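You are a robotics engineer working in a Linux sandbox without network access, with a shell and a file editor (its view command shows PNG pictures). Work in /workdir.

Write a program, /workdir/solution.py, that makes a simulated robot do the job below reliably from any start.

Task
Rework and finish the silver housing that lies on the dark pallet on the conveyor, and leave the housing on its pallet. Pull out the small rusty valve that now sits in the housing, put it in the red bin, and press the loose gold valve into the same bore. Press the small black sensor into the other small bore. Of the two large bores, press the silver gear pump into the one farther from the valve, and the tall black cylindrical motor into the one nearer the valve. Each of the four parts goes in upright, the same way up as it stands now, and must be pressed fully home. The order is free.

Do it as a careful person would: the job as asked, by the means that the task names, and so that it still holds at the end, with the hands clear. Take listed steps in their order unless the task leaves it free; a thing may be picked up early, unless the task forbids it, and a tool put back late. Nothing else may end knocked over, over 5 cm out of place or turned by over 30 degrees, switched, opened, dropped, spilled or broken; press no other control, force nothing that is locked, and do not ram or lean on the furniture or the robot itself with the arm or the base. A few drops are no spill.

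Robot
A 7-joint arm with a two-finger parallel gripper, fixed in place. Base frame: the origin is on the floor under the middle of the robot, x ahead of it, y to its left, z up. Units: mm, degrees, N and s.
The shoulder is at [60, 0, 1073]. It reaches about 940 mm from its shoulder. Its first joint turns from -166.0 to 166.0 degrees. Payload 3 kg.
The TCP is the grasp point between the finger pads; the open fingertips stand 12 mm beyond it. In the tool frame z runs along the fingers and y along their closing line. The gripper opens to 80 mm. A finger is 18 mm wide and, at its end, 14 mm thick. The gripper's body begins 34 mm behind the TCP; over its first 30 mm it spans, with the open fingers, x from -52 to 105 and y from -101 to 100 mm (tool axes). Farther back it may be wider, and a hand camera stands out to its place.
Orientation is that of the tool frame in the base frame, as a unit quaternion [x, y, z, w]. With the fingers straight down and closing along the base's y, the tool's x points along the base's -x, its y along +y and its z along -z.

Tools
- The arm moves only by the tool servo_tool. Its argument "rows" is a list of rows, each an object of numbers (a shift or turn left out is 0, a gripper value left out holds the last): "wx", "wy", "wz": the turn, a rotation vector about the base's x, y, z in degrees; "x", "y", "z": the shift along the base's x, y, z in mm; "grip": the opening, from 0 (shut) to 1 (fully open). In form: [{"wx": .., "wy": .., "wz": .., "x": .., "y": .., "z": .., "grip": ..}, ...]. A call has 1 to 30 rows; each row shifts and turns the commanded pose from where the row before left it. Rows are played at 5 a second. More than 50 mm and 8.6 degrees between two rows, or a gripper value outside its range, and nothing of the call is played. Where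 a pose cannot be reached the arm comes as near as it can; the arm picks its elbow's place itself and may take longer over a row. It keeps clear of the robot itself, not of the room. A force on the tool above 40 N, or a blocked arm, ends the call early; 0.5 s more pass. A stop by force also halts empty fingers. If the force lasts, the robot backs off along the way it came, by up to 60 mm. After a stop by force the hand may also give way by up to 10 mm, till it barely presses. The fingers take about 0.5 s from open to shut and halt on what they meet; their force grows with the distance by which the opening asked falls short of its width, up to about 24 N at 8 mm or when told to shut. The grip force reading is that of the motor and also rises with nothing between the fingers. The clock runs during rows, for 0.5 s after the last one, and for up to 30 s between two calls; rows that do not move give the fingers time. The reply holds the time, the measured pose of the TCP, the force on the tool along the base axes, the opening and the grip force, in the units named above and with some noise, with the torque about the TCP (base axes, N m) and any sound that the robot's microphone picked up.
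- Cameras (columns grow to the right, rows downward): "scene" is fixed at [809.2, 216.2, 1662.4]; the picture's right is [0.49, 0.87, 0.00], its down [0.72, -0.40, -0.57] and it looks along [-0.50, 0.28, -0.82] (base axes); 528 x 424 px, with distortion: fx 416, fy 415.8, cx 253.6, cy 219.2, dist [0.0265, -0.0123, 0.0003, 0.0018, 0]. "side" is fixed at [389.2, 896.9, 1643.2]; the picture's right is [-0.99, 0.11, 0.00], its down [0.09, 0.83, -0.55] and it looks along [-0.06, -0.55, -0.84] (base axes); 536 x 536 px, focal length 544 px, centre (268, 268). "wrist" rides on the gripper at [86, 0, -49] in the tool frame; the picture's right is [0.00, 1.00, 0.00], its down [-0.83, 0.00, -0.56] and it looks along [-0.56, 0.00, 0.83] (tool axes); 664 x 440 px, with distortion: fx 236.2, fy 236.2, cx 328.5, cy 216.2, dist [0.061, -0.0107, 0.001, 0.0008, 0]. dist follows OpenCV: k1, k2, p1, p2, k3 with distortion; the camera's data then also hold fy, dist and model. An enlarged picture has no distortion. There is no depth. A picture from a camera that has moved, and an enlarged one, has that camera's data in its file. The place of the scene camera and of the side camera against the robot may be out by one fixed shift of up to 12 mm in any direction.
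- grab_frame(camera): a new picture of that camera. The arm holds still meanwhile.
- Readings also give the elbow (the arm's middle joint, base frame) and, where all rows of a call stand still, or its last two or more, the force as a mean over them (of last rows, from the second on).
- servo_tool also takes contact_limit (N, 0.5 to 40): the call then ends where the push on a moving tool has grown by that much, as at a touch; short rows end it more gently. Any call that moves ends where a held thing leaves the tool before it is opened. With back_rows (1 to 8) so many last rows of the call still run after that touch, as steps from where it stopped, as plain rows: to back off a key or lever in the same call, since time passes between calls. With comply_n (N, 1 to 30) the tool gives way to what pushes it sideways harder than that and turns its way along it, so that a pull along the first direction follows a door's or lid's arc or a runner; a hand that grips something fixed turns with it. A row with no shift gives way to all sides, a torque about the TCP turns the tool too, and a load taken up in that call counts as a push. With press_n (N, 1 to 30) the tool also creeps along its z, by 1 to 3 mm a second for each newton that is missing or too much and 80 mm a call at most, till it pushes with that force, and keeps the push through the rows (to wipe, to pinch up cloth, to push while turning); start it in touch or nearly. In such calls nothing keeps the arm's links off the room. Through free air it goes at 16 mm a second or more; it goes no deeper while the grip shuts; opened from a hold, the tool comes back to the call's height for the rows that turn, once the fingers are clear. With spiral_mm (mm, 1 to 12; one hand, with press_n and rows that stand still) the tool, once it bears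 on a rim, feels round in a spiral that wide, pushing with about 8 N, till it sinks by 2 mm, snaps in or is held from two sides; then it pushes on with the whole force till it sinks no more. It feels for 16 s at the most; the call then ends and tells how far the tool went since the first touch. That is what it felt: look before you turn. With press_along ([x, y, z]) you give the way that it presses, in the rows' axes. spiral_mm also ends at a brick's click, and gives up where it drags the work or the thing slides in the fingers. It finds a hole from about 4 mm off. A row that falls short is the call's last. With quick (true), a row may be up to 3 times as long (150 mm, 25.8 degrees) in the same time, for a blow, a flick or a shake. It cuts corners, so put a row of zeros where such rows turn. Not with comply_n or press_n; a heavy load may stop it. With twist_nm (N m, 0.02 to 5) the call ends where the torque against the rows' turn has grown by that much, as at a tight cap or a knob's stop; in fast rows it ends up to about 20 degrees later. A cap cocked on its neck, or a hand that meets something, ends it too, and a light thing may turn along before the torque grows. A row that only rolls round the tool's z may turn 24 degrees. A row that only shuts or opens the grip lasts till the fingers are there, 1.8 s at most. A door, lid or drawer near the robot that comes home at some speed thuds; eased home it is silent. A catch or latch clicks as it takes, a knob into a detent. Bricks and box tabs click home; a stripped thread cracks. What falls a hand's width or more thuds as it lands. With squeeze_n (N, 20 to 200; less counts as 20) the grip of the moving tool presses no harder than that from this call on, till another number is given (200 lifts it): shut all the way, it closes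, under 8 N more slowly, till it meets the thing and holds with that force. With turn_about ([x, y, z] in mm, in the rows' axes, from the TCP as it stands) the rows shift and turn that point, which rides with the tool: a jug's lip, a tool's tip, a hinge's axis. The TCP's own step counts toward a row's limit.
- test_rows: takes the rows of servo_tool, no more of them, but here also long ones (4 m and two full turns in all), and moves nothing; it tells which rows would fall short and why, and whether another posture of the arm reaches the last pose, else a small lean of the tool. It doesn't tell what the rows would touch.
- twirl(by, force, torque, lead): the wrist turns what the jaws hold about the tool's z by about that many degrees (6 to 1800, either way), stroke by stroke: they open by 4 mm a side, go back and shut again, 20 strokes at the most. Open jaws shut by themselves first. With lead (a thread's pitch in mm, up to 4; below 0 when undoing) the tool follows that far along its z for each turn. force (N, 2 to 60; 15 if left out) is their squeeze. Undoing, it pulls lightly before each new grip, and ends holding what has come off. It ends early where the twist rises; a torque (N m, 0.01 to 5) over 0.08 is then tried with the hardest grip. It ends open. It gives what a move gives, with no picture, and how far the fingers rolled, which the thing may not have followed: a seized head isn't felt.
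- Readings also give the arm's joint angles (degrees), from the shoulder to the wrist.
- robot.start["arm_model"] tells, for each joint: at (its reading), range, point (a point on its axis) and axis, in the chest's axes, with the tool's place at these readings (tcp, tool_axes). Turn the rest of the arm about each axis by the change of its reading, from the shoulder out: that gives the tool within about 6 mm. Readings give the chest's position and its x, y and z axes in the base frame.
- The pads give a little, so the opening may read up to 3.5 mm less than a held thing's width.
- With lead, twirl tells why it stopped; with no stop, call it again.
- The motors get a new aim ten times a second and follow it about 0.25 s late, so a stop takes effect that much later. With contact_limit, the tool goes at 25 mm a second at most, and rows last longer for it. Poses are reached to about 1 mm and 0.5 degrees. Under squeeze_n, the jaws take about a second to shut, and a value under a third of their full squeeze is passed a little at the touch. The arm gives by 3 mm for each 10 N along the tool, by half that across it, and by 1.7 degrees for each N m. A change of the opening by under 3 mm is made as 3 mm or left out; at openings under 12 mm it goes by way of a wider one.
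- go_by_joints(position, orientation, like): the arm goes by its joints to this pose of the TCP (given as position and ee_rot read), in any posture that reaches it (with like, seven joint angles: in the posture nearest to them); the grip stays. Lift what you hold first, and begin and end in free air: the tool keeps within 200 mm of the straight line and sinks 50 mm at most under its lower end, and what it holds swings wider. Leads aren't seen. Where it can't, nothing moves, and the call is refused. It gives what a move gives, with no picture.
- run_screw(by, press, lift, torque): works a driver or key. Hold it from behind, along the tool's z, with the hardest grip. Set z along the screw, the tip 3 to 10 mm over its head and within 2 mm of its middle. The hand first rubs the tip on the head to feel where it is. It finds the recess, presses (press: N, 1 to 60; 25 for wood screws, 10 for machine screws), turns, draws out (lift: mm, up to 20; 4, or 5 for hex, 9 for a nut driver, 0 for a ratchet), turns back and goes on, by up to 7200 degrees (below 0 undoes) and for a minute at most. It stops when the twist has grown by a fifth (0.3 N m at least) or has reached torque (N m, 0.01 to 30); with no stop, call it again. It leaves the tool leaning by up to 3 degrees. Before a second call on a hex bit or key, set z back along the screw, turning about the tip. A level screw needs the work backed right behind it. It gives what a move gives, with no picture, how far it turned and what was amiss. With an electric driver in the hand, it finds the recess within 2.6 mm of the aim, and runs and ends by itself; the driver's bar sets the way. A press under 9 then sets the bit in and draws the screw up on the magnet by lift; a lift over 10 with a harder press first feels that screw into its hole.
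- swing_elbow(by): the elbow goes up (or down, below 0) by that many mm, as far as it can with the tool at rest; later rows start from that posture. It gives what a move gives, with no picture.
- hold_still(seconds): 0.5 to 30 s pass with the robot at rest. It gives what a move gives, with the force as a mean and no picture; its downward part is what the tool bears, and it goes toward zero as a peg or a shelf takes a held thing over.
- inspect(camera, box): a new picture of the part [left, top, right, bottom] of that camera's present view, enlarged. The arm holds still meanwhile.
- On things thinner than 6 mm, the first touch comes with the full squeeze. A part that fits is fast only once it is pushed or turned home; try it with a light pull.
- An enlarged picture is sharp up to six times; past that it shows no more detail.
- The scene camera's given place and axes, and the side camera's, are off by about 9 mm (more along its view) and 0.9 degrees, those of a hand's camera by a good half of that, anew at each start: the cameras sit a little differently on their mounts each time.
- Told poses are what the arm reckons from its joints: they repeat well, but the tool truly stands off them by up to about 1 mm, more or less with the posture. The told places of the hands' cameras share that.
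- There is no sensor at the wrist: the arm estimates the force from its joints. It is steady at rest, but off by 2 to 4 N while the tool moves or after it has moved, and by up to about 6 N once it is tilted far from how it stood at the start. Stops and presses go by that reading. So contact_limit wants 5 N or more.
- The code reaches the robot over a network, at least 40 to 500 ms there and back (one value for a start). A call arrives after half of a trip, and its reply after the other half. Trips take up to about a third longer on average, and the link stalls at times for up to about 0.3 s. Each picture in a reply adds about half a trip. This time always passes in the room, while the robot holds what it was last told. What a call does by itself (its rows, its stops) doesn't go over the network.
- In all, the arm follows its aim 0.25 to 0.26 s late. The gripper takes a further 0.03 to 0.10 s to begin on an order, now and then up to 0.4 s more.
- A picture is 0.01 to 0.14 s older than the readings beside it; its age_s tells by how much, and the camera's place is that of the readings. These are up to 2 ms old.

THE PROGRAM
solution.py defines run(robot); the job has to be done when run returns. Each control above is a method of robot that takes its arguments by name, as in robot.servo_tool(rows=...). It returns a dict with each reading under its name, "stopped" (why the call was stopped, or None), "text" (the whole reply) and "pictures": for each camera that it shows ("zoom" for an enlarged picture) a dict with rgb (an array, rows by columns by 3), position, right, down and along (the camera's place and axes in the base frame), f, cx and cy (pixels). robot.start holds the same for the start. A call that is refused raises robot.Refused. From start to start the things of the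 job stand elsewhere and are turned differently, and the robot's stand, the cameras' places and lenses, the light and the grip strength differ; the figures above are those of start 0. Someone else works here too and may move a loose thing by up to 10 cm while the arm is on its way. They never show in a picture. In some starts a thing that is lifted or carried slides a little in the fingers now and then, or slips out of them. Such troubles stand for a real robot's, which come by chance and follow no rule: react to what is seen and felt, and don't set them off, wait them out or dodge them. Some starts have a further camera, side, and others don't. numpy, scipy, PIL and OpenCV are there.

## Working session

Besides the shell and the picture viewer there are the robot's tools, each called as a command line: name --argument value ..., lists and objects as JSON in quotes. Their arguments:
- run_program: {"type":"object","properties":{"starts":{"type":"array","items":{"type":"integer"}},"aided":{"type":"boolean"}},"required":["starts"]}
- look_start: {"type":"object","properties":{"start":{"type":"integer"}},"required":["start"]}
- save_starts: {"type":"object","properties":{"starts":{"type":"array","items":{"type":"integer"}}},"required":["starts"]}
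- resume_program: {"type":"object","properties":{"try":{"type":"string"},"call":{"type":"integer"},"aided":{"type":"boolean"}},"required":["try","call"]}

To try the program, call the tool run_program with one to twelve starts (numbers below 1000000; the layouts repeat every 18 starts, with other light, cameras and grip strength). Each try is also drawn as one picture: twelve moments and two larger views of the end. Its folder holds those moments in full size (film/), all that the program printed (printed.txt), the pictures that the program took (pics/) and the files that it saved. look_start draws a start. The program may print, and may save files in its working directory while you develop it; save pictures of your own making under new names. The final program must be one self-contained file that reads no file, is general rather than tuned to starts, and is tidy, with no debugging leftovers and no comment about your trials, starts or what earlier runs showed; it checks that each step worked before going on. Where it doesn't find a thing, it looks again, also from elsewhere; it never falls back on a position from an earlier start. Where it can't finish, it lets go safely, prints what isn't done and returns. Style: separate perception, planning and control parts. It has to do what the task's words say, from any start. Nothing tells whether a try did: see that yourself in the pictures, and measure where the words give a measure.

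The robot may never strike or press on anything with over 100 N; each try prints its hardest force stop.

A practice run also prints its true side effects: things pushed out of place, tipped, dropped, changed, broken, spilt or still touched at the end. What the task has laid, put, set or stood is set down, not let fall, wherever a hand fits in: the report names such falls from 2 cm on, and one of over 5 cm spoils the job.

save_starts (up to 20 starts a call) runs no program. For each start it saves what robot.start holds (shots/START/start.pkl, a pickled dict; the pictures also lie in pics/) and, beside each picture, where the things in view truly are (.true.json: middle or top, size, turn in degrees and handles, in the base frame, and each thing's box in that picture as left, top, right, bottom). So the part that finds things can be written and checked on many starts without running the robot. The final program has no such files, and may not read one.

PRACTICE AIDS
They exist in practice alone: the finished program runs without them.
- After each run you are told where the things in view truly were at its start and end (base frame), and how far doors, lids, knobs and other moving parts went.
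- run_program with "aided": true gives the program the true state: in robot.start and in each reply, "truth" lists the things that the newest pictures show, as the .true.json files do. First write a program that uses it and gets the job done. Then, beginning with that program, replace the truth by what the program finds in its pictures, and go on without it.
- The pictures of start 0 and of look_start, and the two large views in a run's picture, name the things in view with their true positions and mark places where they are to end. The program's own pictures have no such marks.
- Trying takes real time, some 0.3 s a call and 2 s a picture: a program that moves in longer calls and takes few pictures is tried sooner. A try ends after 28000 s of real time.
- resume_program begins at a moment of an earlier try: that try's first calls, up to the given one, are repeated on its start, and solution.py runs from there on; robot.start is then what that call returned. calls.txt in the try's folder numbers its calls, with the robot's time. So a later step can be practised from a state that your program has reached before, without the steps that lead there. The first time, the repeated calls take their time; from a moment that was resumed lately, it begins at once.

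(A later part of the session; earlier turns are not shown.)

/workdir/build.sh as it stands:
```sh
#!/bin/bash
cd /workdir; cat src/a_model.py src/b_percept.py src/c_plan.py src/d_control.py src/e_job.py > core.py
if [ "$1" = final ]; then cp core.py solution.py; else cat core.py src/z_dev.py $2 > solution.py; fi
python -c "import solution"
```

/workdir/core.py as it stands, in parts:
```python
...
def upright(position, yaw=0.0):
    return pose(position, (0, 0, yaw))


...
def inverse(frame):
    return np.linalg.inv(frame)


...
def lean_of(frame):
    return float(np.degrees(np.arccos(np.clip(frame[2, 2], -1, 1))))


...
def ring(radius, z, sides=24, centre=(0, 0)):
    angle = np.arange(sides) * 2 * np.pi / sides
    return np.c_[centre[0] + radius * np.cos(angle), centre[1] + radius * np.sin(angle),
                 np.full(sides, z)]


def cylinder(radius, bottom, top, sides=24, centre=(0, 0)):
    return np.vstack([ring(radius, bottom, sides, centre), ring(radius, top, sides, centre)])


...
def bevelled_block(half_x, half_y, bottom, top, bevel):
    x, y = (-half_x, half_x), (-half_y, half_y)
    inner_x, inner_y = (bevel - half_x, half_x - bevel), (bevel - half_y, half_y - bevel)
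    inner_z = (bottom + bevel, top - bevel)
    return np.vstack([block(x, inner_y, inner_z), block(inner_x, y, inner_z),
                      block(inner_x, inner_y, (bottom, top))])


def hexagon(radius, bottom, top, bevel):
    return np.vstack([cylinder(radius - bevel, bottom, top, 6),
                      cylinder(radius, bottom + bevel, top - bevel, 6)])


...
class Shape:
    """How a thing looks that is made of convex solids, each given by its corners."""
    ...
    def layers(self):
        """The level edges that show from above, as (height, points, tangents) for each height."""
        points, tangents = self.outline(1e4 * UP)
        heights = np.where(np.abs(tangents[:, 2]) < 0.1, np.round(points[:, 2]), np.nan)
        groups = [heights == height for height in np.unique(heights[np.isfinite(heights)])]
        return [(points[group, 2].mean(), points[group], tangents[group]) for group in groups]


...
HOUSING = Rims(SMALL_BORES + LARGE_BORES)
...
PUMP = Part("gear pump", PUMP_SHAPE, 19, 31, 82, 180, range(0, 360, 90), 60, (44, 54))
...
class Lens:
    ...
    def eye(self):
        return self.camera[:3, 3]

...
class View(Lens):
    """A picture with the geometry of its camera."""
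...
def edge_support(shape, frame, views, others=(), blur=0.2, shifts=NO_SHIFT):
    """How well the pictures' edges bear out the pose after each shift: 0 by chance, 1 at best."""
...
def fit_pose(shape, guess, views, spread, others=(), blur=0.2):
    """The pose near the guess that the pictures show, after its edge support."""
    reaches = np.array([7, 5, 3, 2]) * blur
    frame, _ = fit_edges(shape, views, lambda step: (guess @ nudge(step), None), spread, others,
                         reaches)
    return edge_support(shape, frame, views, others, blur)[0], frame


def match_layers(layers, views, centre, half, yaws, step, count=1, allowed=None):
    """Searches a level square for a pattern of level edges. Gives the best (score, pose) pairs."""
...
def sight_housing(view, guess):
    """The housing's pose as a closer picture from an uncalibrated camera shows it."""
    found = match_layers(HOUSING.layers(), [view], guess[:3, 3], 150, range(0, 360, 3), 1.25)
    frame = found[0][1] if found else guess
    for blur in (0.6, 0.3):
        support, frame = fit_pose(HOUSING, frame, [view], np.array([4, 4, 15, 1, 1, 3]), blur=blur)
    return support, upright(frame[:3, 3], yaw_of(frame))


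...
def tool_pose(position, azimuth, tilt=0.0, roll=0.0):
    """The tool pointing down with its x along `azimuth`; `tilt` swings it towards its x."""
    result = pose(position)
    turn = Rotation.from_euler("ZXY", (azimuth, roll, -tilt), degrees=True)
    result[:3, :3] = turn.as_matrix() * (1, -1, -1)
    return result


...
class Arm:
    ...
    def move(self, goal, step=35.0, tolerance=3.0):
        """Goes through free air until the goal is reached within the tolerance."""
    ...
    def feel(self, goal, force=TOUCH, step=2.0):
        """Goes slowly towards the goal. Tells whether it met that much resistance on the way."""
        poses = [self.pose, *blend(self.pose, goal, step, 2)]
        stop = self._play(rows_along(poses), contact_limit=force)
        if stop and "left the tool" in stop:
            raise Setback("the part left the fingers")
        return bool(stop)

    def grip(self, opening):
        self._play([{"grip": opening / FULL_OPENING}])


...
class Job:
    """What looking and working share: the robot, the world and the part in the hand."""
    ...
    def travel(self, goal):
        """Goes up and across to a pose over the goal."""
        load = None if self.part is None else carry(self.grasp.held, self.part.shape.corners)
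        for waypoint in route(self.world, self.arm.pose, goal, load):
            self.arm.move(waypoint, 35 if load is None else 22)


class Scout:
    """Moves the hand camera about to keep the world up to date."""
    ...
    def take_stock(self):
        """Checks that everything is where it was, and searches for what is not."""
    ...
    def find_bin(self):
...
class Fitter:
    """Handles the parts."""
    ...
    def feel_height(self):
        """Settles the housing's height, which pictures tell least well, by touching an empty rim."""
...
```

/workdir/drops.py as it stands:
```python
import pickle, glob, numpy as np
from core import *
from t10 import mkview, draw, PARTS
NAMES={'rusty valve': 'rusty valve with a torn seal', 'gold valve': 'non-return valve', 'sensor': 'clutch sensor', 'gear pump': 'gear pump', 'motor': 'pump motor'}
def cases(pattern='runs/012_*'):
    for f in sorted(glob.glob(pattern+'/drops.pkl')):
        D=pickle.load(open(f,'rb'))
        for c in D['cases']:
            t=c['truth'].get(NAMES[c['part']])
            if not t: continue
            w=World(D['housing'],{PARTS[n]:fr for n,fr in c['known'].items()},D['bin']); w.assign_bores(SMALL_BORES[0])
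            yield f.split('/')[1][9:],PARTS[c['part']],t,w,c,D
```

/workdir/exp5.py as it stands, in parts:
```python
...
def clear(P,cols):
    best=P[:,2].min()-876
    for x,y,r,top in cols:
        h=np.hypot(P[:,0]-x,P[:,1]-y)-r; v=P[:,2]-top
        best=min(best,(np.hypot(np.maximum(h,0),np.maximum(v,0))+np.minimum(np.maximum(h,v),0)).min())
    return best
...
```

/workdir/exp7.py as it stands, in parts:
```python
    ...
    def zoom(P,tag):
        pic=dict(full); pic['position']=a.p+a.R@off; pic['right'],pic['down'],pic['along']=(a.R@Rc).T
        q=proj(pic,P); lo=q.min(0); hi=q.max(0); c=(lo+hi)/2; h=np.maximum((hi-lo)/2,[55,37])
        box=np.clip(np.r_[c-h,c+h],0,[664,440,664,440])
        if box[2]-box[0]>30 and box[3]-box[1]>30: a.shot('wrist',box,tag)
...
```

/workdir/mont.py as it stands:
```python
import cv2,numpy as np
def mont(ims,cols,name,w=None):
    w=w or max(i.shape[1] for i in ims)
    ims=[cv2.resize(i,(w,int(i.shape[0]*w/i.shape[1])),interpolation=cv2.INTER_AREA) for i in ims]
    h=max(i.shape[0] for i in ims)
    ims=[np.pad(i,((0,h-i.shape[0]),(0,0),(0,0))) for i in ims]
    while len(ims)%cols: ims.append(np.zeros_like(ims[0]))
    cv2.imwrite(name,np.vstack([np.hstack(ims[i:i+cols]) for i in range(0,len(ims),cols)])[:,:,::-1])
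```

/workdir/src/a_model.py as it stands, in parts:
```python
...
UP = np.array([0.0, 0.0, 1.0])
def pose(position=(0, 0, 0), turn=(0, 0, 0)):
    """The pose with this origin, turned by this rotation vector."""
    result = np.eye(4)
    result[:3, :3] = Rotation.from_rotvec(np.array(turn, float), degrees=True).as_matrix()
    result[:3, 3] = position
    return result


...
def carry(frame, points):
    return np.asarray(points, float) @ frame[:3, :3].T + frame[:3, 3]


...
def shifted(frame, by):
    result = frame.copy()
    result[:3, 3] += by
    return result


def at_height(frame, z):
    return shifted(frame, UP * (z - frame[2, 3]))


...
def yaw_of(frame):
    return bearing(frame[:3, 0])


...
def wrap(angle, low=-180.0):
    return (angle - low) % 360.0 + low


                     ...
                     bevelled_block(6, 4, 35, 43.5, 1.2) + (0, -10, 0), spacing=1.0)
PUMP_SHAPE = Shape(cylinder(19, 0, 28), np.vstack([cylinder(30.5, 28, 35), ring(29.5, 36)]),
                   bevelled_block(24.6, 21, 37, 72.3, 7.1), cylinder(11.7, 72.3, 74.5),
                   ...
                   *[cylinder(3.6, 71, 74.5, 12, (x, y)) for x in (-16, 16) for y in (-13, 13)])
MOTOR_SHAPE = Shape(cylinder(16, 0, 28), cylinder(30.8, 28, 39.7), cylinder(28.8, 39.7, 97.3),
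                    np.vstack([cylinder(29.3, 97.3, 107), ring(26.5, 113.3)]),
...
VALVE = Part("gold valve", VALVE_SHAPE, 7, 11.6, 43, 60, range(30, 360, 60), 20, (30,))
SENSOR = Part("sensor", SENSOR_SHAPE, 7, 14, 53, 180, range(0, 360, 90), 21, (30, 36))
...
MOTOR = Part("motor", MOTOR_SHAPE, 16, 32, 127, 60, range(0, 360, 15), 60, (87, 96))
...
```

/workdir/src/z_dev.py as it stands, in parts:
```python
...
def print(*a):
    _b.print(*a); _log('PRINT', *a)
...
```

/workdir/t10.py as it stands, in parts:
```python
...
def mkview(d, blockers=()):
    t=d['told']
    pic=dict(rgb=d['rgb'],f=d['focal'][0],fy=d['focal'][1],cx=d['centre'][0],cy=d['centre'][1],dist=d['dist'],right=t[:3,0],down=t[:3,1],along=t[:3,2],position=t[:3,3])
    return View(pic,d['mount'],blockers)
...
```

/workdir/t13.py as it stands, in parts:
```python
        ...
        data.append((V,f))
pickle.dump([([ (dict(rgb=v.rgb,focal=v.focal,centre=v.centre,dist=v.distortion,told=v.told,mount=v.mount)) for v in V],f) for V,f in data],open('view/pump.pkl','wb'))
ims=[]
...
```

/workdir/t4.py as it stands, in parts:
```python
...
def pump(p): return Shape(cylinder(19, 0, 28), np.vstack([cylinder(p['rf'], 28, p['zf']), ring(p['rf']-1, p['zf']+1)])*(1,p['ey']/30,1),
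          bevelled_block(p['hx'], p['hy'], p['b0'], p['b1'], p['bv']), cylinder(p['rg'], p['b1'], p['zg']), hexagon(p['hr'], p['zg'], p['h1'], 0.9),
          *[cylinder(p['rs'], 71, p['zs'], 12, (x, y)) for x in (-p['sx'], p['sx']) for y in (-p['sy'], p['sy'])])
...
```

View /workdir/view/fall.png

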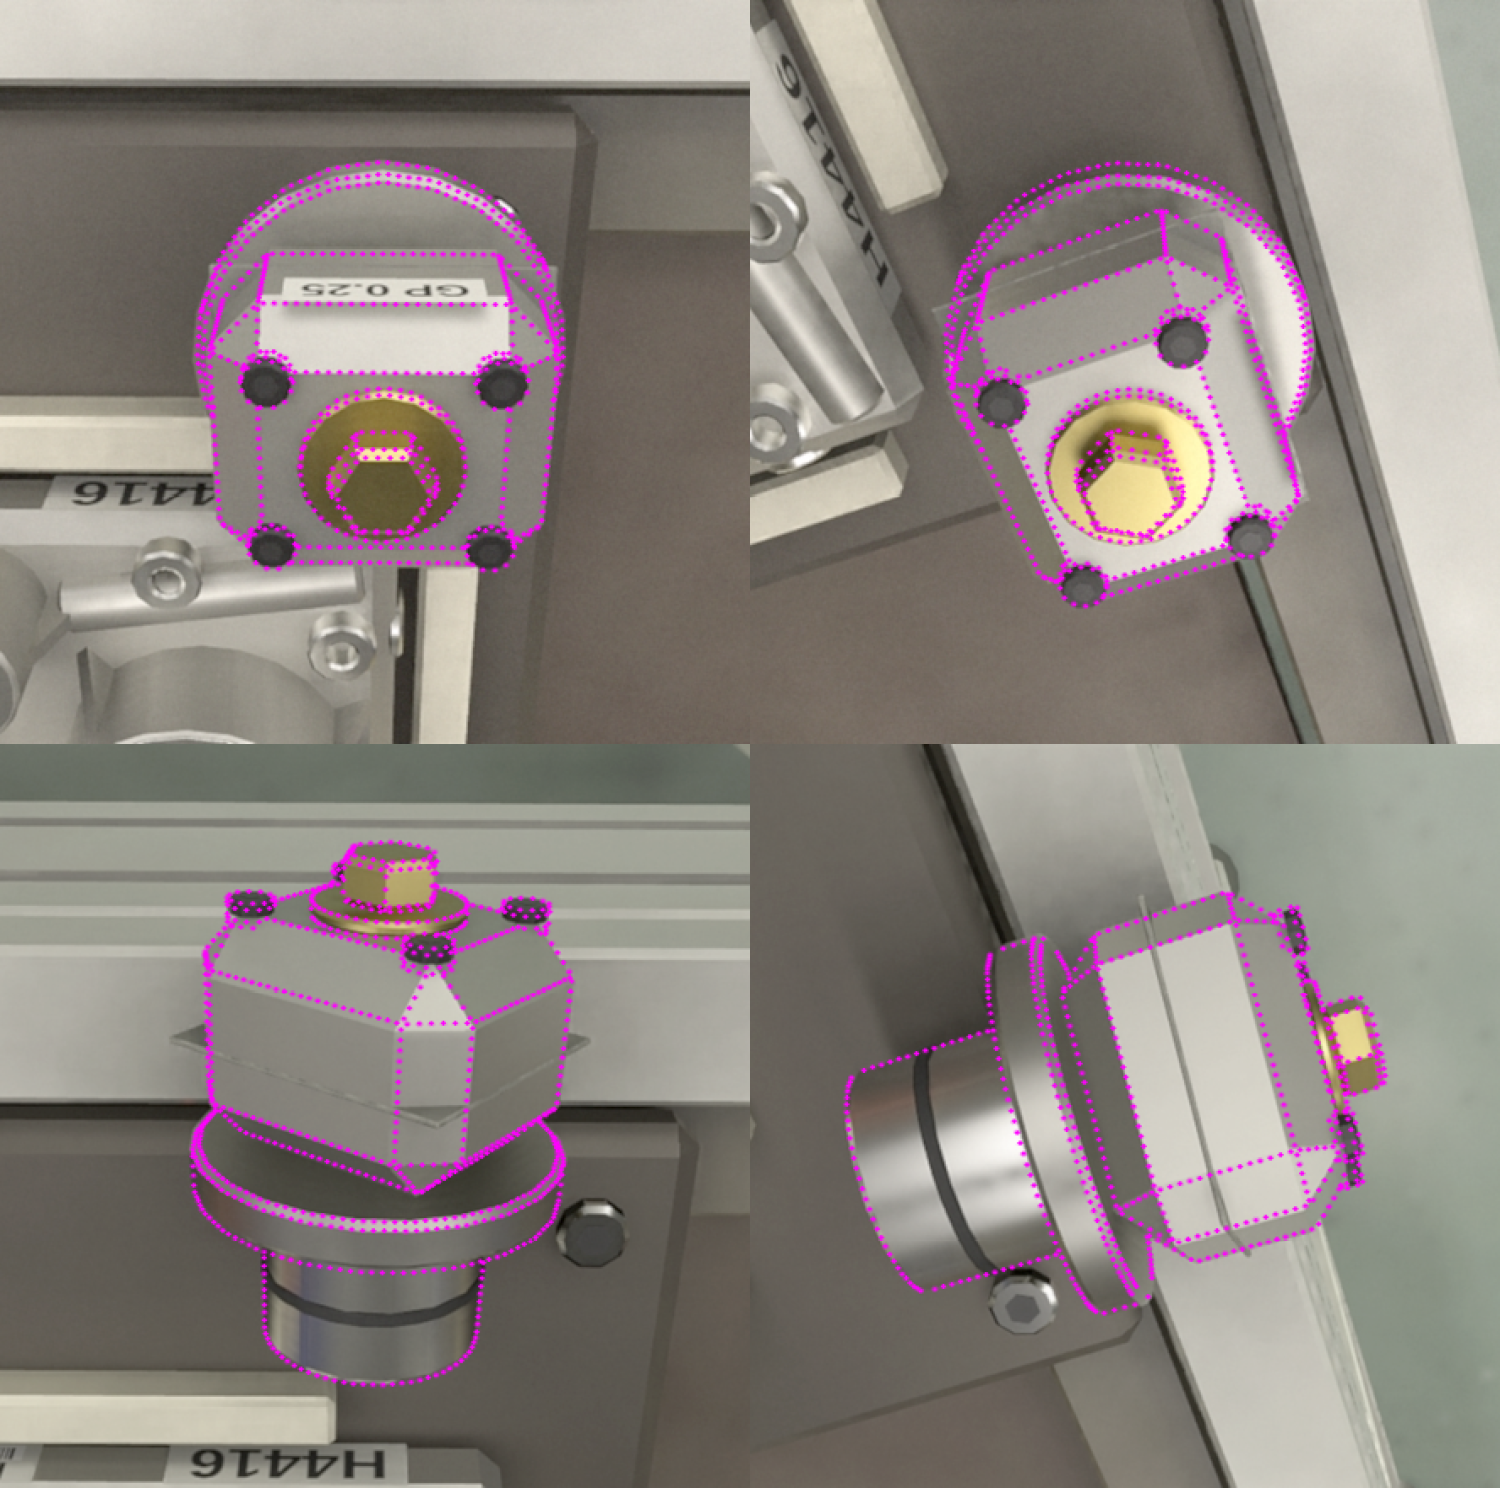

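```bash
cd /workdir && export OMP_NUM_THREADS=1 && cat > t14.py <<'EOF'
from t12 import *
data=[([mkview(v) for v in V],f) for V,f in pickle.load(open('view/pump.pkl','rb'))]
P=dict(rs=19,o0=12,o1=14.5,rf=30.3,f0=28,f1=35,rf2=29.3,f2=36,hx=24.6,hy=21,b0=36,b1=72.3,bv=7.1,rw=11.7,w1=74.5,rh=7.5,h1=81.5,hb=.9,rb=3.4,bx=16,by=13,t1=75)
def shape(q):
    g=type('o',(),q)
    return Shape(cylinder(g.rs,0,28),cylinder(g.rs+.4,g.o0,g.o1),np.vstack([cylinder(g.rf,g.f0,g.f1),ring(g.rf2,g.f2)]),bevelled_block(g.hx,g.hy,g.b0,g.b1,g.bv),cylinder(g.rw,72,g.w1),hexagon(g.rh,74,g.h1,g.hb),
       *[np.vstack([ring(g.rb,g.t1,16,(x,y)),[(x,y,g.t1-8)]]) if CONE else cylinder(g.rb,71,g.t1,16,(x,y)) for x in(-g.bx,g.bx) for y in(-g.by,g.by)])
CONE=False
def score(q):
    S=shape(q); return np.mean([edge_support(S,f,V)[0] for V,f in data])
print('old',[round(edge_support(PUMP.shape,f,V)[0],2) for V,f in data])
best=score(P)
for it,steps in enumerate(((-2,-1,-.5,.5,1,2),(-.6,-.3,.3,.6),(-.2,.2))):
    for k in P:
        v=P[k]
        for d in steps:
            q=dict(P); q[k]=round(v+d,2)
            try: s=score(q)
            except Exception: continue
            if s>best+1e-3: best,P=s,q
    S=shape(P); out=[fit_pose(S,f,V,np.array([1,1,.01 if lean_of(f)<5 else 1,.3,.3,3])) for V,f in data]; data=[(V,o[1]) for (V,_),o in zip(data,out)]; best=score(P)
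    print(best,[round(o[0],2) for o in out],P,flush=True)
EOF
time python t14.py
```

```text
old [np.float64(0.51), np.float64(0.55), np.float64(0.53), np.float64(0.54)]
0.6173319398221707 [np.float64(0.62), np.float64(0.62), np.float64(0.6), np.float64(0.63)] {'rs': 19, 'o0': 11.5, 'o1': 14.0, 'rf': 30.8, 'f0': 29, 'f1': 35, 'rf2': 29.8, 'f2': 36.5, 'hx': 24.6, 'hy': 21.5, 'b0': 37, 'b1': 72.3, 'bv': 7.6, 'rw': 12.2, 'w1': 74.0, 'rh': 7.5, 'h1': 81.5, 'hb': 1.4, 'rb': 3.4, 'bx': 16, 'by': 13, 't1': 74.5}
0.6722062393323183 [np.float64(0.68), np.float64(0.67), np.float64(0.64), np.float64(0.7)] {'rs': 19, 'o0': 11.5, 'o1': 14.0, 'rf': 30.8, 'f0': 29.3, 'f1': 35, 'rf2': 29.8, 'f2': 36.5, 'hx': 24.9, 'hy': 21.8, 'b0': 36.7, 'b1': 72.3, 'bv': 7.9, 'rw': 12.2, 'w1': 74.0, 'rh': 7.5, 'h1': 81.8, 'hb': 1.4, 'rb': 3.4, 'bx': 16, 'by': 13, 't1': 74.5}
0.6879863402367121 [np.float64(0.7), np.float64(0.69), np.float64(0.66), np.float64(0.7)] {'rs': 19, 'o0': 11.5, 'o1': 14.0, 'rf': 30.8, 'f0': 29.3, 'f1': 35, 'rf2': 29.8, 'f2': 36.5, 'hx': 24.9, 'hy': 22.0, 'b0': 36.7, 'b1': 72.5, 'bv': 7.9, 'rw': 12.0, 'w1': 74.0, 'rh': 7.5, 'h1': 81.8, 'hb': 1.4, 'rb': 3.4, 'bx': 16, 'by': 13, 't1': 74.5}
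real	0m15.007s
user	0m14.898s
sys	0m0.104s
```

```bash
cd /workdir && export OMP_NUM_THREADS=1 && python - <<'EOF'
s=open('src/a_model.py').read()
a=s.index('PUMP_SHAPE ='); b=s.index('MOTOR_SHAPE =')
s=s[:a]+'''PUMP_SHAPE = Shape(cylinder(19, 0, 28), cylinder(19.4, 11.5, 14),
                   np.vstack([cylinder(30.9, 29.3, 35.1), ring(29.7, 36.5)]),
                   bevelled_block(25, 22, 36.6, 72.5, 8), cylinder(12, 72, 74),
                   hexagon(7.5, 74, 81.9, 1.4),
                   *[cylinder(3.4, 71, 74.5, 16, (x, y)) for x in (-16, 16) for y in (-13, 13)])
'''+s[b:]
open('src/a_model.py','w').write(s)
EOF
cat > x_probe.py <<'EOF'


def _run(robot):
    job = Job(robot); scout = Scout(job); fitter = Fitter(job, scout); arm = job.arm
    scout.take_stock(); fitter.feel_height(); scout.find_bin(); w = job.world; L = w.conveyor
    def probe(tag, point, az, depth, force=5.5, base=0):
        tool = tool_pose(point, az) @ pose((0, 0, -12))
        job.travel(tool); arm.grip(0); arm.move(shifted(tool, 8 * UP), 20, tolerance=.8)
        met = arm.feel(shifted(tool, -depth * UP), force, 1.0)
        _b.print(tag, met, '%.1f' % (arm.pose[2, 3] - 12 - L[2, 3] - base)); arm.move(shifted(tool, 15 * UP), 10); 
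    az = yaw_of(L) - 90
    f = w.parts[PUMP]
    for r in (18, 27): probe('pump r>%d' % (r - 9), f[:3, 3] + UP * 82 + L[:3, 1] * r, az, 40, 5)
    f = w.parts[MOTOR]
    for r in (23,): probe('motor r>%d' % (r - 9), f[:3, 3] + UP * 127 - L[:3, 1] * r, az, 25, 5)
    for y in (128, 135, 150, 172, 178, 200): probe('far y %d..%d' % (y - 9, y + 9), carry(L, (200 - 420, y, 26)), az, 45)
    for y in (-78, -84, -100, -119, -150, -172, -180): probe('near y %d..%d' % (y - 9, y + 9), carry(L, (-260, y, 2)), az, 45 if y > -90 else 25)
    for x in (-123, -126, -130): probe('pallet x<%d' % (x + 9), carry(L, (x, 0, 2)), az - 90, 12)
    probe('bin front', carry(w.bin, (-83, 0, 80)), yaw_of(w.bin) + 90 + 180 * (abs(wrap(yaw_of(w.bin) + 90 - az)) > 90), 55, base=-66)
    probe('bin side x-83..-65', carry(w.bin, (-79, 54, 80)), yaw_of(w.bin) + 180 * (abs(wrap(yaw_of(w.bin) - az)) > 90), 55, base=-66)
    arm.grip(80)
    for part, spin, tips in ((PUMP, 45, 54), (PUMP, 0, 74), (MOTOR, 0, 116), (VALVE, 90, 30), (SENSOR, 45, 32), (VALVE, 0, 5)):
        f = w.parts[part]; a = yaw_of(f) + spin
        a = min((a + k * (60 if part is VALVE else 90) for k in range(6)), key=lambda q: abs(wrap(q - az)))
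        tool = tool_pose(f[:3, 3] + UP * (tips + 12), a)
        try:
            job.travel(tool); arm.grip(min(80, 2 * part.radius + 14)); arm.move(at_height(tool, L[2, 3] + part.height + 25), tolerance=1)
            if not arm.feel(tool, step=4):
                arm.grip(0); _b.print('grip', part.name, spin, tips, arm.opening); arm.grip(min(80, 2 * part.radius + 14))
            else: _b.print('blocked', part.name, arm.pose[2, 3] - tool[2, 3])
            arm.move(at_height(tool, L[2, 3] + part.height + 30), 10)
        except Setback as e: _b.print(e)
    _REC.clear()
EOF
./build.sh dev x_probe.py && python - <<'EOF'
from t12 import *
data=[([mkview(v) for v in V],f) for V,f in pickle.load(open('view/pump.pkl','rb'))]
print([round(fit_pose(PUMP.shape,f,V,np.array([1,1,1,1,1,3]))[0],2) for V,f in data])
EOF
```

```text
[np.float64(0.69), np.float64(0.71), np.float64(0.7), np.float64(0.71)]
```

run_program --starts '[9]'

```text
start 9: the program crashed; ended at 33 s after 18 calls; force stops 0; side effects: none; picture: runs/013_start9/film.png
truly, at the start (base frame, mm): rusty valve with a torn seal middle [307.0, 437.0, 919.0], turned -45.0 degrees; red reject bin middle [547.0, 283.0, 849.0], turned -145.0 degrees; non-return valve middle [414.0, 513.0, 897.0], turned -45.0 degrees; valve bore of housing four four one six top [307.0, 437.0, 898.0], turned -45.0 degrees; clutch sensor middle [245.0, 410.0, 902.0], turned -134.0 degrees; sensor bore of housing four four one six top [264.0, 477.0, 898.0], turned -45.0 degrees; gear pump middle [166.0, 491.0, 917.0], turned -45.0 degrees; pump bore of housing four four one six top [262.0, 537.0, 898.0], turned -45.0 degrees; pump motor middle [302.0, 627.0, 939.0], turned -45.0 degrees; motor bore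 of housing four four one six top [327.0, 490.0, 898.0], turned -45.0 degrees; valve-fitted housing middle [290.0, 502.0, 901.0], turned -45.0 degrees; workpiece pallet middle [290.0, 502.0, 874.0], turned -45.0 degrees
truly, at the end (base frame, mm): rusty valve with a torn seal middle [307.0, 437.0, 919.0], turned -45.0 degrees; red reject bin middle [547.0, 283.0, 849.0], turned -145.0 degrees; non-return valve middle [414.0, 513.0, 897.0], turned -45.0 degrees; valve bore of housing four four one six top [307.0, 437.0, 898.0], turned -45.0 degrees; clutch sensor middle [245.0, 410.0, 902.0], turned -134.0 degrees; sensor bore of housing four four one six top [264.0, 477.0, 898.0], turned -45.0 degrees; gear pump middle [166.0, 491.0, 917.0], turned -45.0 degrees; pump bore of housing four four one six top [262.0, 537.0, 898.0], turned -45.0 degrees; pump motor middle [302.0, 627.0, 939.0], turned -45.0 degrees; motor bore of housing four four one six top [327.0, 490.0, 898.0], turned -45.0 degrees; valve-fitted housing middle [290.0, 502.0, 901.0], turned -45.0 degrees; workpiece pallet middle [290.0, 502.0, 874.0], turned -45.0 degrees; grease cartridge middle [262.0, 898.0, 965.0], turned -45.0 degrees
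truly, parts that move: hanging air screwdriver four slides from 0 (shut) to 200 (open) mm: -0 at the start, -0 to -0 on the way, -0 at the end
Traceback (most recent call last):
  File "solution.py", line 1634, in run
    try: _run(_Spy(robot))
         ~~~~^^^^^^^^^^^^^
  File "solution.py", line 1642, in _run
    scout.take_stock(); fitter.feel_height(); scout.find_bin(); w = job.world; L = w.conveyor
    ~~~~~~~~~~~~~~~~^^
  File "solution.py", line 1293, in take_stock
    self.find_housing()
    ~~~~~~~~~~~~~~~~~^^
  File "solution.py", line 1234, in find_housing
    self.calibrate(height_doubt=30)
    ~~~~~~~~~~~~~~^^^^^^^^^^^^^^^^^
  File "solution.py", line 1244, in calibrate
    raise Setback("the views of the housing do not agree")
<run_path>.Setback: the views of the housing do not agree
```

```bash
cd /workdir && export OMP_NUM_THREADS=1 && head -12 runs/013_start9/log.txt | cut -c1-90; cat > t15.py <<'EOF'
from core import *
import json,glob,time
np.set_printoptions(suppress=True, precision=1)
def load(f):
    d=json.load(open(f[:-3]+'json')); d['rgb']=cv2.imread(f)[...,::-1].copy(); return d
def sight_housing2(view, guess):
    found = [match for rise in (-30, -15, 0, 15, 30)
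             for match in match_layers(HOUSING.layers(), [view], guess[:3, 3] + rise * UP, 150, range(0, 360, 3), 1.25)]
    print([round(float(s),2) for s,_ in found],end=' ')
    _, frame = max(found, key=lambda match: match[0], default=(0, guess))
    for blur in (0.6, 0.3):
        support, frame = fit_pose(HOUSING, frame, [view], np.array([4, 4, 15, 1, 1, 3]), blur=blur)
    return support, upright(frame[:3, 3], yaw_of(frame))
for f in sorted(glob.glob('runs/013_start9/pics/*zoom.png')):
    v=View(load(f),np.eye(4))
    t=time.time(); s,fr=sight_housing2(v,upright((260.6,503,861.5),-45.7)); print(f[-12:],round(s,2),fr[:3,3],round(yaw_of(fr),1),round(time.time()-t,1))
EOF
python t15.py
```

```text
   0.0 sight_housing 0.84 [260.5 503.1 861.6] -45.7 cpu0.2
   6.1 sight_housing 0.29 [300.1 505.9 861.8] -43.4 cpu0.2
   8.8 sight_housing 0.40 [296.7 506.2 872. ] -43.9 cpu0.2
  12.3 sight_housing 0.28 [295.6 503.1 860.2] -44.9 cpu0.2
  17.1 sight_housing 0.31 [297.2 497.1 865. ] -45.2 cpu0.2
  23.9 sight_housing 0.35 [294.7 518.3 862.2] -42.4 cpu0.2
  28.1 sight_housing 0.31 [286.8 508.1 864.3] -42.2 cpu0.2
  32.3 sight_housing 0.48 [342.1 448.1 868.5] -68.1 cpu0.2
  32.3 Traceback (most recent call last):
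  File "solution.py", line 1634, in run
    try: _run(_Spy(robot))
         ~~~~^^^^^^^^^^^^^
[0.66, 0.69, 0.67, 0.57, 0.45] 004_zoom.png 0.86 [269.6 494.5 851. ] -45.9 0.7
[0.25, 0.24, 0.29, 0.36, 0.42] 007_zoom.png 0.73 [287.6 499.1 888.1] -44.5 0.7
[0.2, 0.23, 0.25, 0.35, 0.38] 009_zoom.png 0.73 [284.2 495.8 885.9] -44.5 0.7
[0.27, 0.25, 0.27, 0.29, 0.38] 012_zoom.png 0.7 [289.5 501.6 889.4] -44.6 0.8
[0.23, 0.22, 0.28, 0.33, 0.39] 014_zoom.png 0.69 [285.1 503.4 889.2] -44.4 0.8
[0.26, 0.3, 0.28, 0.37, 0.44] 018_zoom.png 0.74 [290.1 495.7 887.2] -44.6 0.8
[0.27, 0.29, 0.34, 0.43, 0.56] 020_zoom.png 0.77 [293.3 500.8 888.7] -44.7 0.9
[0.31, 0.33, 0.4, 0.44, 0.61] 023_zoom.png 0.87 [292.5 504.4 888.5] -44.3 0.8
```

```bash
cd /workdir && export OMP_NUM_THREADS=1 && cat > edit.py <<'EOF'
def sub(path, old, new):
    s=open(path).read(); assert s.count(old)==1,(path,old,s.count(old)); open(path,'w').write(s.replace(old,new))
def between(path, start, end, new):
    s=open(path).read(); a=s.index(start); b=s.index(end,a+1) if end else len(s); open(path,'w').write(s[:a]+new+s[b:])
A,B,C,D,E=['src/'+n+'.py' for n in('a_model','b_percept','c_plan','d_control','e_job')]
EOF
python - <<'EOF'
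from edit import *
sub(B,'''    found = match_layers(HOUSING.layers(), [view], guess[:3, 3], 150, range(0, 360, 3), 1.25)
    frame = found[0][1] if found else guess
''','''    found = [match for rise in range(-45, 46, 15)
             for match in match_layers(HOUSING.layers(), [view], guess[:3, 3] + rise * UP, 150,
                                       range(0, 360, 3), 1.25)]
    _, frame = max(found, key=lambda match: match[0], default=(0, guess))
''')
EOF
./build.sh dev x_probe.py
```

```text
(no output)
```

run_program --starts '[9]' --aided true

```text
start 9: the program crashed; ended at 191 s after 86 calls; force stops 0; side effects: none; picture: runs/014_start9/film.png
truly, at the start (base frame, mm): rusty valve with a torn seal middle [307.0, 437.0, 919.0], turned -45.0 degrees; red reject bin middle [547.0, 283.0, 849.0], turned -145.0 degrees; non-return valve middle [414.0, 513.0, 897.0], turned -45.0 degrees; valve bore of housing four four one six top [307.0, 437.0, 898.0], turned -45.0 degrees; clutch sensor middle [245.0, 410.0, 902.0], turned -134.0 degrees; sensor bore of housing four four one six top [264.0, 477.0, 898.0], turned -45.0 degrees; gear pump middle [166.0, 491.0, 917.0], turned -45.0 degrees; pump bore of housing four four one six top [262.0, 537.0, 898.0], turned -45.0 degrees; pump motor middle [302.0, 627.0, 939.0], turned -45.0 degrees; motor bore of housing four four one six top [327.0, 490.0, 898.0], turned -45.0 degrees; valve-fitted housing middle [290.0, 502.0, 901.0], turned -45.0 degrees; workpiece pallet middle [290.0, 502.0, 874.0], turned -45.0 degrees
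truly, at the end (base frame, mm): rusty valve with a torn seal middle [307.0, 437.0, 919.0], turned -45.0 degrees; red reject bin middle [547.0, 283.0, 849.0], turned -145.0 degrees; non-return valve middle [414.0, 513.0, 897.0], turned -45.0 degrees; valve bore of housing four four one six top [307.0, 437.0, 898.0], turned -45.0 degrees; clutch sensor middle [245.0, 410.0, 902.0], turned -134.0 degrees; sensor bore of housing four four one six top [264.0, 477.0, 898.0], turned -45.0 degrees; gear pump middle [166.0, 491.0, 917.0], turned -45.0 degrees; pump bore of housing four four one six top [262.0, 537.0, 898.0], turned -45.0 degrees; pump motor middle [302.0, 627.0, 939.0], turned -45.0 degrees; motor bore of housing four four one six top [327.0, 490.0, 898.0], turned -45.0 degrees; grease cartridge middle [262.0, 898.0, 965.0], turned -45.0 degrees; valve-fitted housing middle [290.0, 502.0, 901.0], turned -45.0 degrees; workpiece pallet middle [290.0, 502.0, 874.0], turned -45.0 degrees; hanging air screwdriver three middle [31.0, 945.0, 1352.0], slid to -0.0 (shut 0.0, open 200.0)
truly, parts that move: hanging air screwdriver four slides from 0 (shut) to 200 (open) mm: -0 at the start, -0 to -0 on the way, -0 at the end; hanging air screwdriver three slides from 0 (shut) to 200 (open) mm: -0 at the start, -0 to -0 on the way, -0 at the end
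pump r>9 True 73.0
pump r>18 True 72.8
motor r>14 True 113.8
far y 119..137 True 0.0
far y 126..144 True 0.0
far y 141..159 True 0.1
Traceback (most recent call last):
  File "solution.py", line 1636, in run
    try: _run(_Spy(robot))
         ~~~~^^^^^^^^^^^^^
  File "solution.py", line 1655, in _run
    for y in (128, 135, 150, 172, 178, 200): probe('far y %d..%d' % (y - 9, y + 9), carry(L, (200 - 420, y, 26)), az, 45)
                                             ~~~~~^^^^^^^^^^^^^^^^^^^^^^^^^^^^^^^^^^^^^^^^^^^^^^^^^^^^^^^^^^^^^^^^^^^^^^^
  File "solution.py", line 1647, in probe
    job.travel(tool); arm.grip(0); arm.move(shifted(tool, 8 * UP), 20, tolerance=.8)
    ~~~~~~~~~~^^^^^^
  File "solution.py", line 1192, in travel
    self.arm.move(waypoint, 35 if load is None else 22)
    ~~~~~~~~~~~~~^^^^^^^^^^^^^^^^^^^^^^^^^^^^^^^^^^^^^^
  File "solution.py", line 1117, in move
    raise Setback("the arm does not reach where it has to go")
<run_path>.Setback: the arm does not reach where it has to go
```

```bash
cd /workdir && export OMP_NUM_THREADS=1 && python - <<'EOF'
from edit import *
between('x_probe.py',"    f = w.parts[PUMP]\n    for r in (18","    for y in (-78","    for y in (80, 86, 105, 118, 160, 170, 176, 182, 200): probe('far y %d..%d' % (y - 9, y + 9), carry(L, (-150, y, 4)) , az, 45)\n")
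sub('x_probe.py',"    def probe(tag,","    def probe(*a, **k):\n        try: probe2(*a, **k)\n        except Setback as e: _b.print(a[0], e)\n    def probe2(tag,")
sub('x_probe.py',"carry(L, (-150, y, 4))","carry(L, (165, y, 4))")
EOF
./build.sh dev x_probe.py
```

```text
(no output)
```

run_program --starts '[16]' --aided true

```text
start 16: the program ran to its end; ended at 465 s after 210 calls; force stops 6, the hardest at 124 N; side effects: crate016 was pushed out of place; picture: runs/015_start16/film.png
truly, at the start (base frame, mm): rusty valve with a torn seal middle [342.0, 402.0, 919.0], turned -45.0 degrees; red reject bin middle [650.0, 173.0, 849.0], turned -143.0 degrees; non-return valve middle [449.0, 477.0, 897.0], turned -45.0 degrees; valve bore of housing four four one six top [342.0, 402.0, 898.0], turned -45.0 degrees; clutch sensor middle [402.0, 541.0, 902.0], turned 165.0 degrees; sensor bore of housing four four one six top [300.0, 441.0, 898.0], turned -45.0 degrees; gear pump middle [201.0, 456.0, 917.0], turned -45.0 degrees; pump bore of housing four four one six top [297.0, 502.0, 898.0], turned -45.0 degrees; pump motor middle [337.0, 592.0, 939.0], turned -45.0 degrees; motor bore of housing four four one six top [363.0, 455.0, 898.0], turned -45.0 degrees; valve-fitted housing middle [325.0, 467.0, 901.0], turned -45.0 degrees; workpiece pallet middle [325.0, 467.0, 874.0], turned -45.0 degrees
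truly, at the end (base frame, mm): rusty valve with a torn seal middle [342.0, 402.0, 919.0], turned -45.0 degrees; red reject bin middle [652.0, 171.0, 849.0], turned -144.0 degrees; non-return valve middle [448.0, 478.0, 897.0], turned -45.0 degrees; valve bore of housing four four one six top [342.0, 402.0, 898.0], turned -45.0 degrees; clutch sensor middle [402.0, 541.0, 902.0], turned 165.0 degrees; sensor bore of housing four four one six top [300.0, 441.0, 898.0], turned -45.0 degrees; gear pump middle [203.0, 456.0, 917.0], turned -38.0 degrees; pump bore of housing four four one six top [297.0, 502.0, 898.0], turned -45.0 degrees; pump motor middle [336.0, 592.0, 939.0], turned -45.0 degrees; motor bore of housing four four one six top [363.0, 455.0, 898.0], turned -45.0 degrees; valve-fitted housing middle [325.0, 467.0, 901.0], turned -45.0 degrees; workpiece pallet middle [325.0, 467.0, 874.0], turned -45.0 degrees; grease cartridge middle [297.0, 863.0, 965.0], turned -45.0 degrees; raw casting middle [864.0, 361.0, 1030.0], turned -55.0 degrees
truly, parts that move: hanging air screwdriver four slides from 0 (shut) to 200 (open) mm: -0 at the start, -0 to -0 on the way, -0 at the end
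far y 71..89 True -4.4
far y 77..95 True -3.9
far y 96..114 True -4.5
far y 109..127 True -4.8
far y 151..169 a move was stopped: stopped in row 10: the force on the tool passed its limit at 64 N (the readings are from after the stop); the commanded pose is now the measured one
far y 161..179 a move was stopped: stopped in row 9: the force on the tool passed its limit at 100 N (the readings are from after the stop); the commanded pose is now the measured one
far y 167..185 a move was stopped: stopped in row 9: the force on the tool passed its limit at 97 N (the readings are from after the stop); the commanded pose is now the measured one
far y 173..191 a move was stopped: stopped in row 9: the force on the tool passed its limit at 100 N (the readings are from after the stop); the commanded pose is now the measured one
far y 191..209 a move was stopped: stopped in row 9: the force on the tool passed its limit at 124 N (the readings are from after the stop); the commanded pose is now the measured one
near y -87..-69 False -44.6
near y -93..-75 False -44.3
near y -109..-91 True -16.0
near y -128..-110 True -16.0
near y -159..-141 True -0.2
near y -181..-163 False -23.0
near y -189..-171 False -23.7
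pallet x<-114 a move was stopped: stopped in row 12: the force on the tool passed its limit at 46 N (the readings are from after the stop); the commanded pose is now the measured one
pallet x<-117 True 0.0
pallet x<-121 False -10.5
bin front True 40.6
bin side x-83..-65 True 49.9
grip gear pump 45 54 57.6
grip gear pump 0 74 14.4
grip motor 0 116 13.0
grip gold valve 90 30 21.8
blocked sensor 34.730284486780306
grip gold valve 0 5 13.9
```

```bash
cd /workdir && grep "!!\|feel" runs/015_start16/log.txt | cut -c1-150 | sed -n 1,30p
```

```text
  69.2   feel True [-0.1 -35.4 61.8 az314.9 t0.2 r-0.2] goal [-0.0 -36.0 52.0 az314.8 t-0.0 r0.0] [0.6, 0.5, 2.1] 0.0
  95.0   feel True [165.2 80.9 7.6 az225.4 t0.0 r-0.5] goal [165.0 80.0 -29.0 az225.2 t-0.0 r0.0] [-0.2, 0.5, 1.6] 0.0
 108.9   feel True [165.0 85.5 8.1 az225.4 t-0.2 r-0.3] goal [165.0 86.0 -29.0 az225.2 t-0.0 r0.0] [0.2, -0.6, 0.9] 0.0
 122.9   feel True [164.8 105.4 7.5 az225.5 t-0.3 r-0.6] goal [165.0 105.0 -29.0 az225.2 t-0.0 r0.0] [1.5, 0.1, 1.3] 0.0
 136.8   feel True [165.2 118.1 7.2 az225.4 t-0.2 r-0.7] goal [165.0 118.0 -29.0 az225.2 t-0.0 r0.0] [0.6, 0.5, 1.7] 0.0
 145.5   !! [164.5 137.5 182.2 az225.4 t-0.2 r-0.3] ['stopped in row 10: the force on the tool passed its limit at 64 N (the readings are from after t
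 150.5   !! [164.4 137.9 181.2 az225.2 t-0.1 r0.0] ['stopped in row 9: the force on the tool passed its limit at 100 N (the readings are from after th
 155.3   !! [164.9 137.0 180.2 az225.0 t0.6 r0.2] ['stopped in row 9: the force on the tool passed its limit at 97 N (the readings are from after the 
 160.2   !! [164.5 137.5 181.9 az225.0 t0.2 r0.2] ['stopped in row 9: the force on the tool passed its limit at 100 N (the readings are from after the
 165.1   !! [165.6 137.3 181.5 az225.2 t0.2 r0.2] ['stopped in row 9: the force on the tool passed its limit at 124 N (the readings are from after the
 188.1   feel False [-260.3 -77.5 -32.6 az225.3 t-0.0 r0.0] goal [-260.0 -78.0 -31.0 az225.2 t-0.0 r0.0] [-1.1, -0.1, 2.4] 0.0
 209.6   feel False [-260.0 -84.5 -32.3 az225.3 t-0.0 r0.0] goal [-260.0 -84.0 -31.0 az225.2 t-0.0 r0.0] [0.8, 0.0, 0.9] 0.0
 226.4   feel True [-260.8 -99.6 -4.0 az225.1 t0.1 r-0.0] goal [-260.0 -100.0 -11.0 az225.2 t-0.0 r0.0] [-0.9, 0.1, 2.0] 0.0
 241.4   feel True [-259.9 -119.3 -4.0 az225.4 t0.1 r0.1] goal [-260.0 -119.0 -11.0 az225.2 t-0.0 r0.0] [-0.2, -0.3, 3.7] 0.0
 253.4   feel True [-259.7 -150.4 11.8 az225.0 t-0.4 r0.0] goal [-260.0 -150.0 -11.0 az225.2 t-0.0 r0.0] [0.1, -0.2, 1.4] 0.0
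 269.3   feel False [-259.7 -172.2 -11.0 az225.0 t-0.2 r0.1] goal [-260.0 -172.0 -11.0 az225.2 t-0.0 r0.0] [0.7, 1.3, 2.3] 0.0
 286.1   feel False [-259.7 -179.6 -11.7 az225.2 t0.2 r-0.2] goal [-260.0 -180.0 -11.0 az225.2 t-0.0 r0.0] [0.5, 0.1, 2.2] 0.0
 299.3   !! [-129.9 7.3 65.7 az136.7 t0.3 r-6.7] ['stopped in row 12: the force on the tool passed its limit at 46 N (the readings are from after the 
 311.1   feel True [-126.0 0.4 12.0 az135.4 t0.1 r-0.3] goal [-126.0 0.0 2.0 az135.2 t-0.0 r0.0] [-1.6, 2.0, 1.1] 0.0
 325.0   feel False [-130.4 0.2 1.5 az135.5 t0.1 r0.0] goal [-130.0 -0.0 2.0 az135.2 t-0.0 r0.0] [-0.8, 0.9, 1.4] 0.0
 350.0   feel True [354.7 31.6 -13.4 az217.0 t0.2 r-0.1] goal [354.7 31.4 -29.0 az217.1 t-0.0 r0.0] [-0.6, 0.1, 1.6] 0.0
 371.4   feel True [365.6 84.7 -4.1 az306.8 t-0.0 r0.3] goal [366.2 84.3 -29.0 az307.1 t-0.0 r0.0] [0.9, -0.3, 2.0] 0.0
 395.1   feel False [-79.9 -94.8 65.6 az180.3 t0.1 r-0.2] goal [-79.7 -95.0 66.0 az180.2 t-0.0 r0.0] [-0.1, -1.0, 1.2] 76.1
 409.2   feel False [-78.7 -95.7 86.6 az225.3 t0.1 r-0.0] goal [-79.7 -95.0 86.0 az225.2 t-0.0 r0.0] [0.0, -0.3, 1.5] 75.6
 422.3   feel False [-79.8 95.2 128.5 az196.1 t-0.1 r0.2] goal [-79.8 94.5 128.0 az196.0 t-0.0 r0.0] [0.4, 0.5, 3.2] 78.2
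 435.5   feel False [79.6 94.4 42.4 az225.4 t-0.3 r0.2] goal [80.0 94.7 42.0 az225.2 t-0.0 r0.0] [1.1, 1.3, 0.9] 37.9
 449.3   feel True [1.6 106.5 78.7 az210.6 t-0.1 r-0.4] goal [2.0 106.7 44.0 az210.8 t-0.0 r0.0] [0.7, -0.2, 3.8] 42.0
 460.4   feel False [79.8 94.9 16.9 az195.2 t-0.2 r0.1] goal [80.0 94.7 17.0 az195.2 t-0.0 r0.0] [-0.5, 0.7, 0.6] 37.0
```

View /workdir/runs/015_start16/film.png

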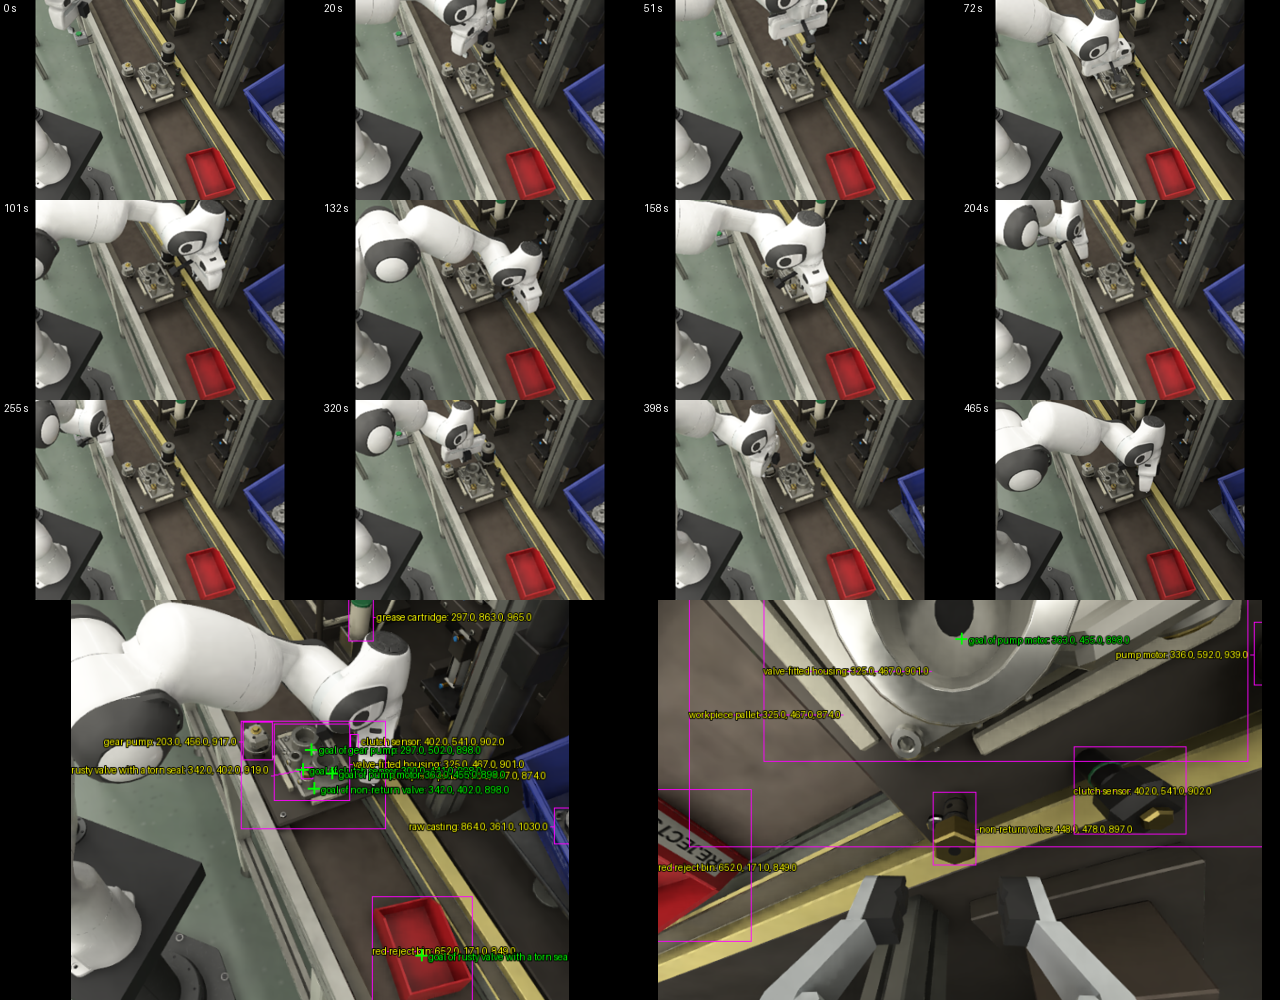

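```bash
cd /workdir && export OMP_NUM_THREADS=1 && python - <<'EOF'
import json,glob,numpy as np
from core import *
seen={}
for s in range(18):
    T={}
    for f in glob.glob(f'shots/{s}/pics/*.true.json'):
        d=json.load(open(f)); d=d if isinstance(d,list) else d.get('things',d)
        for t in d: T.setdefault(t['name'],[]).append(t)
    b=T['sensor bore of housing four four one six'][0]['top']; H=upright(b,-45)@pose((0,36,-22))
    for n,L in T.items():
        for t in L:
            if 'centre' in t and any(k in n for k in('crate','casting','screwdriver','grease')): seen.setdefault((n,tuple(np.round(carry(inverse(H),t['centre'])/5).astype(int)*5)),t)
for (n,c),t in seen.items(): print(n,[int(x) for x in c],t['size'],t['yaw'],t['tilt'],t.get('foot_top_z'))
EOF
ls runs/015_start16/film; grep -n "3[3-8][0-9]\.[0-9] s" runs/015_start16/calls.txt | tr '\n' ';' | cut -c1-900
```

```text
00_0s.png
01_20s.png
02_51s.png
03_72s.png
04_101s.png
05_132s.png
06_158s.png
07_204s.png
08_255s.png
09_320s.png
10_398s.png
11_465s.png
143:143 334.2 s servo_tool;144:144 335.2 s servo_tool;145:145 338.4 s servo_tool;146:146 345.2 s servo_tool;147:147 350.0 s servo_tool;148:148 352.6 s servo_tool;149:149 353.6 s servo_tool;150:150 356.4 s servo_tool;151:151 359.1 s servo_tool;152:152 360.1 s servo_tool;153:153 361.3 s servo_tool;154:154 368.1 s servo_tool;155:155 371.4 s servo_tool;156:156 373.7 s servo_tool;157:157 375.1 s servo_tool;158:158 377.3 s servo_tool;159:159 378.3 s servo_tool;160:160 379.2 s servo_tool;161:161 380.2 s servo_tool;162:162 382.4 s servo_tool;163:163 388.6 s servo_tool;164:164 389.5 s servo_tool;Traceback (most recent call last):
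  File "<stdin>", line 13, in <module>
KeyError: 'size'
```

```bash
cd /workdir && python - <<'EOF'
import cv2,glob
from mont import mont
fs=sorted(glob.glob('runs/015_start16/film/*.png'))
mont([cv2.imread(f)[...,::-1] for f in (fs[9],fs[10])]+[cv2.imread(f)[...,::-1] for f in glob.glob('shots/4/pics/*side.png')+glob.glob('shots/10/pics/*side.png')],2,'view/fall.png',620)
EOF
```

```text
(no output)
```

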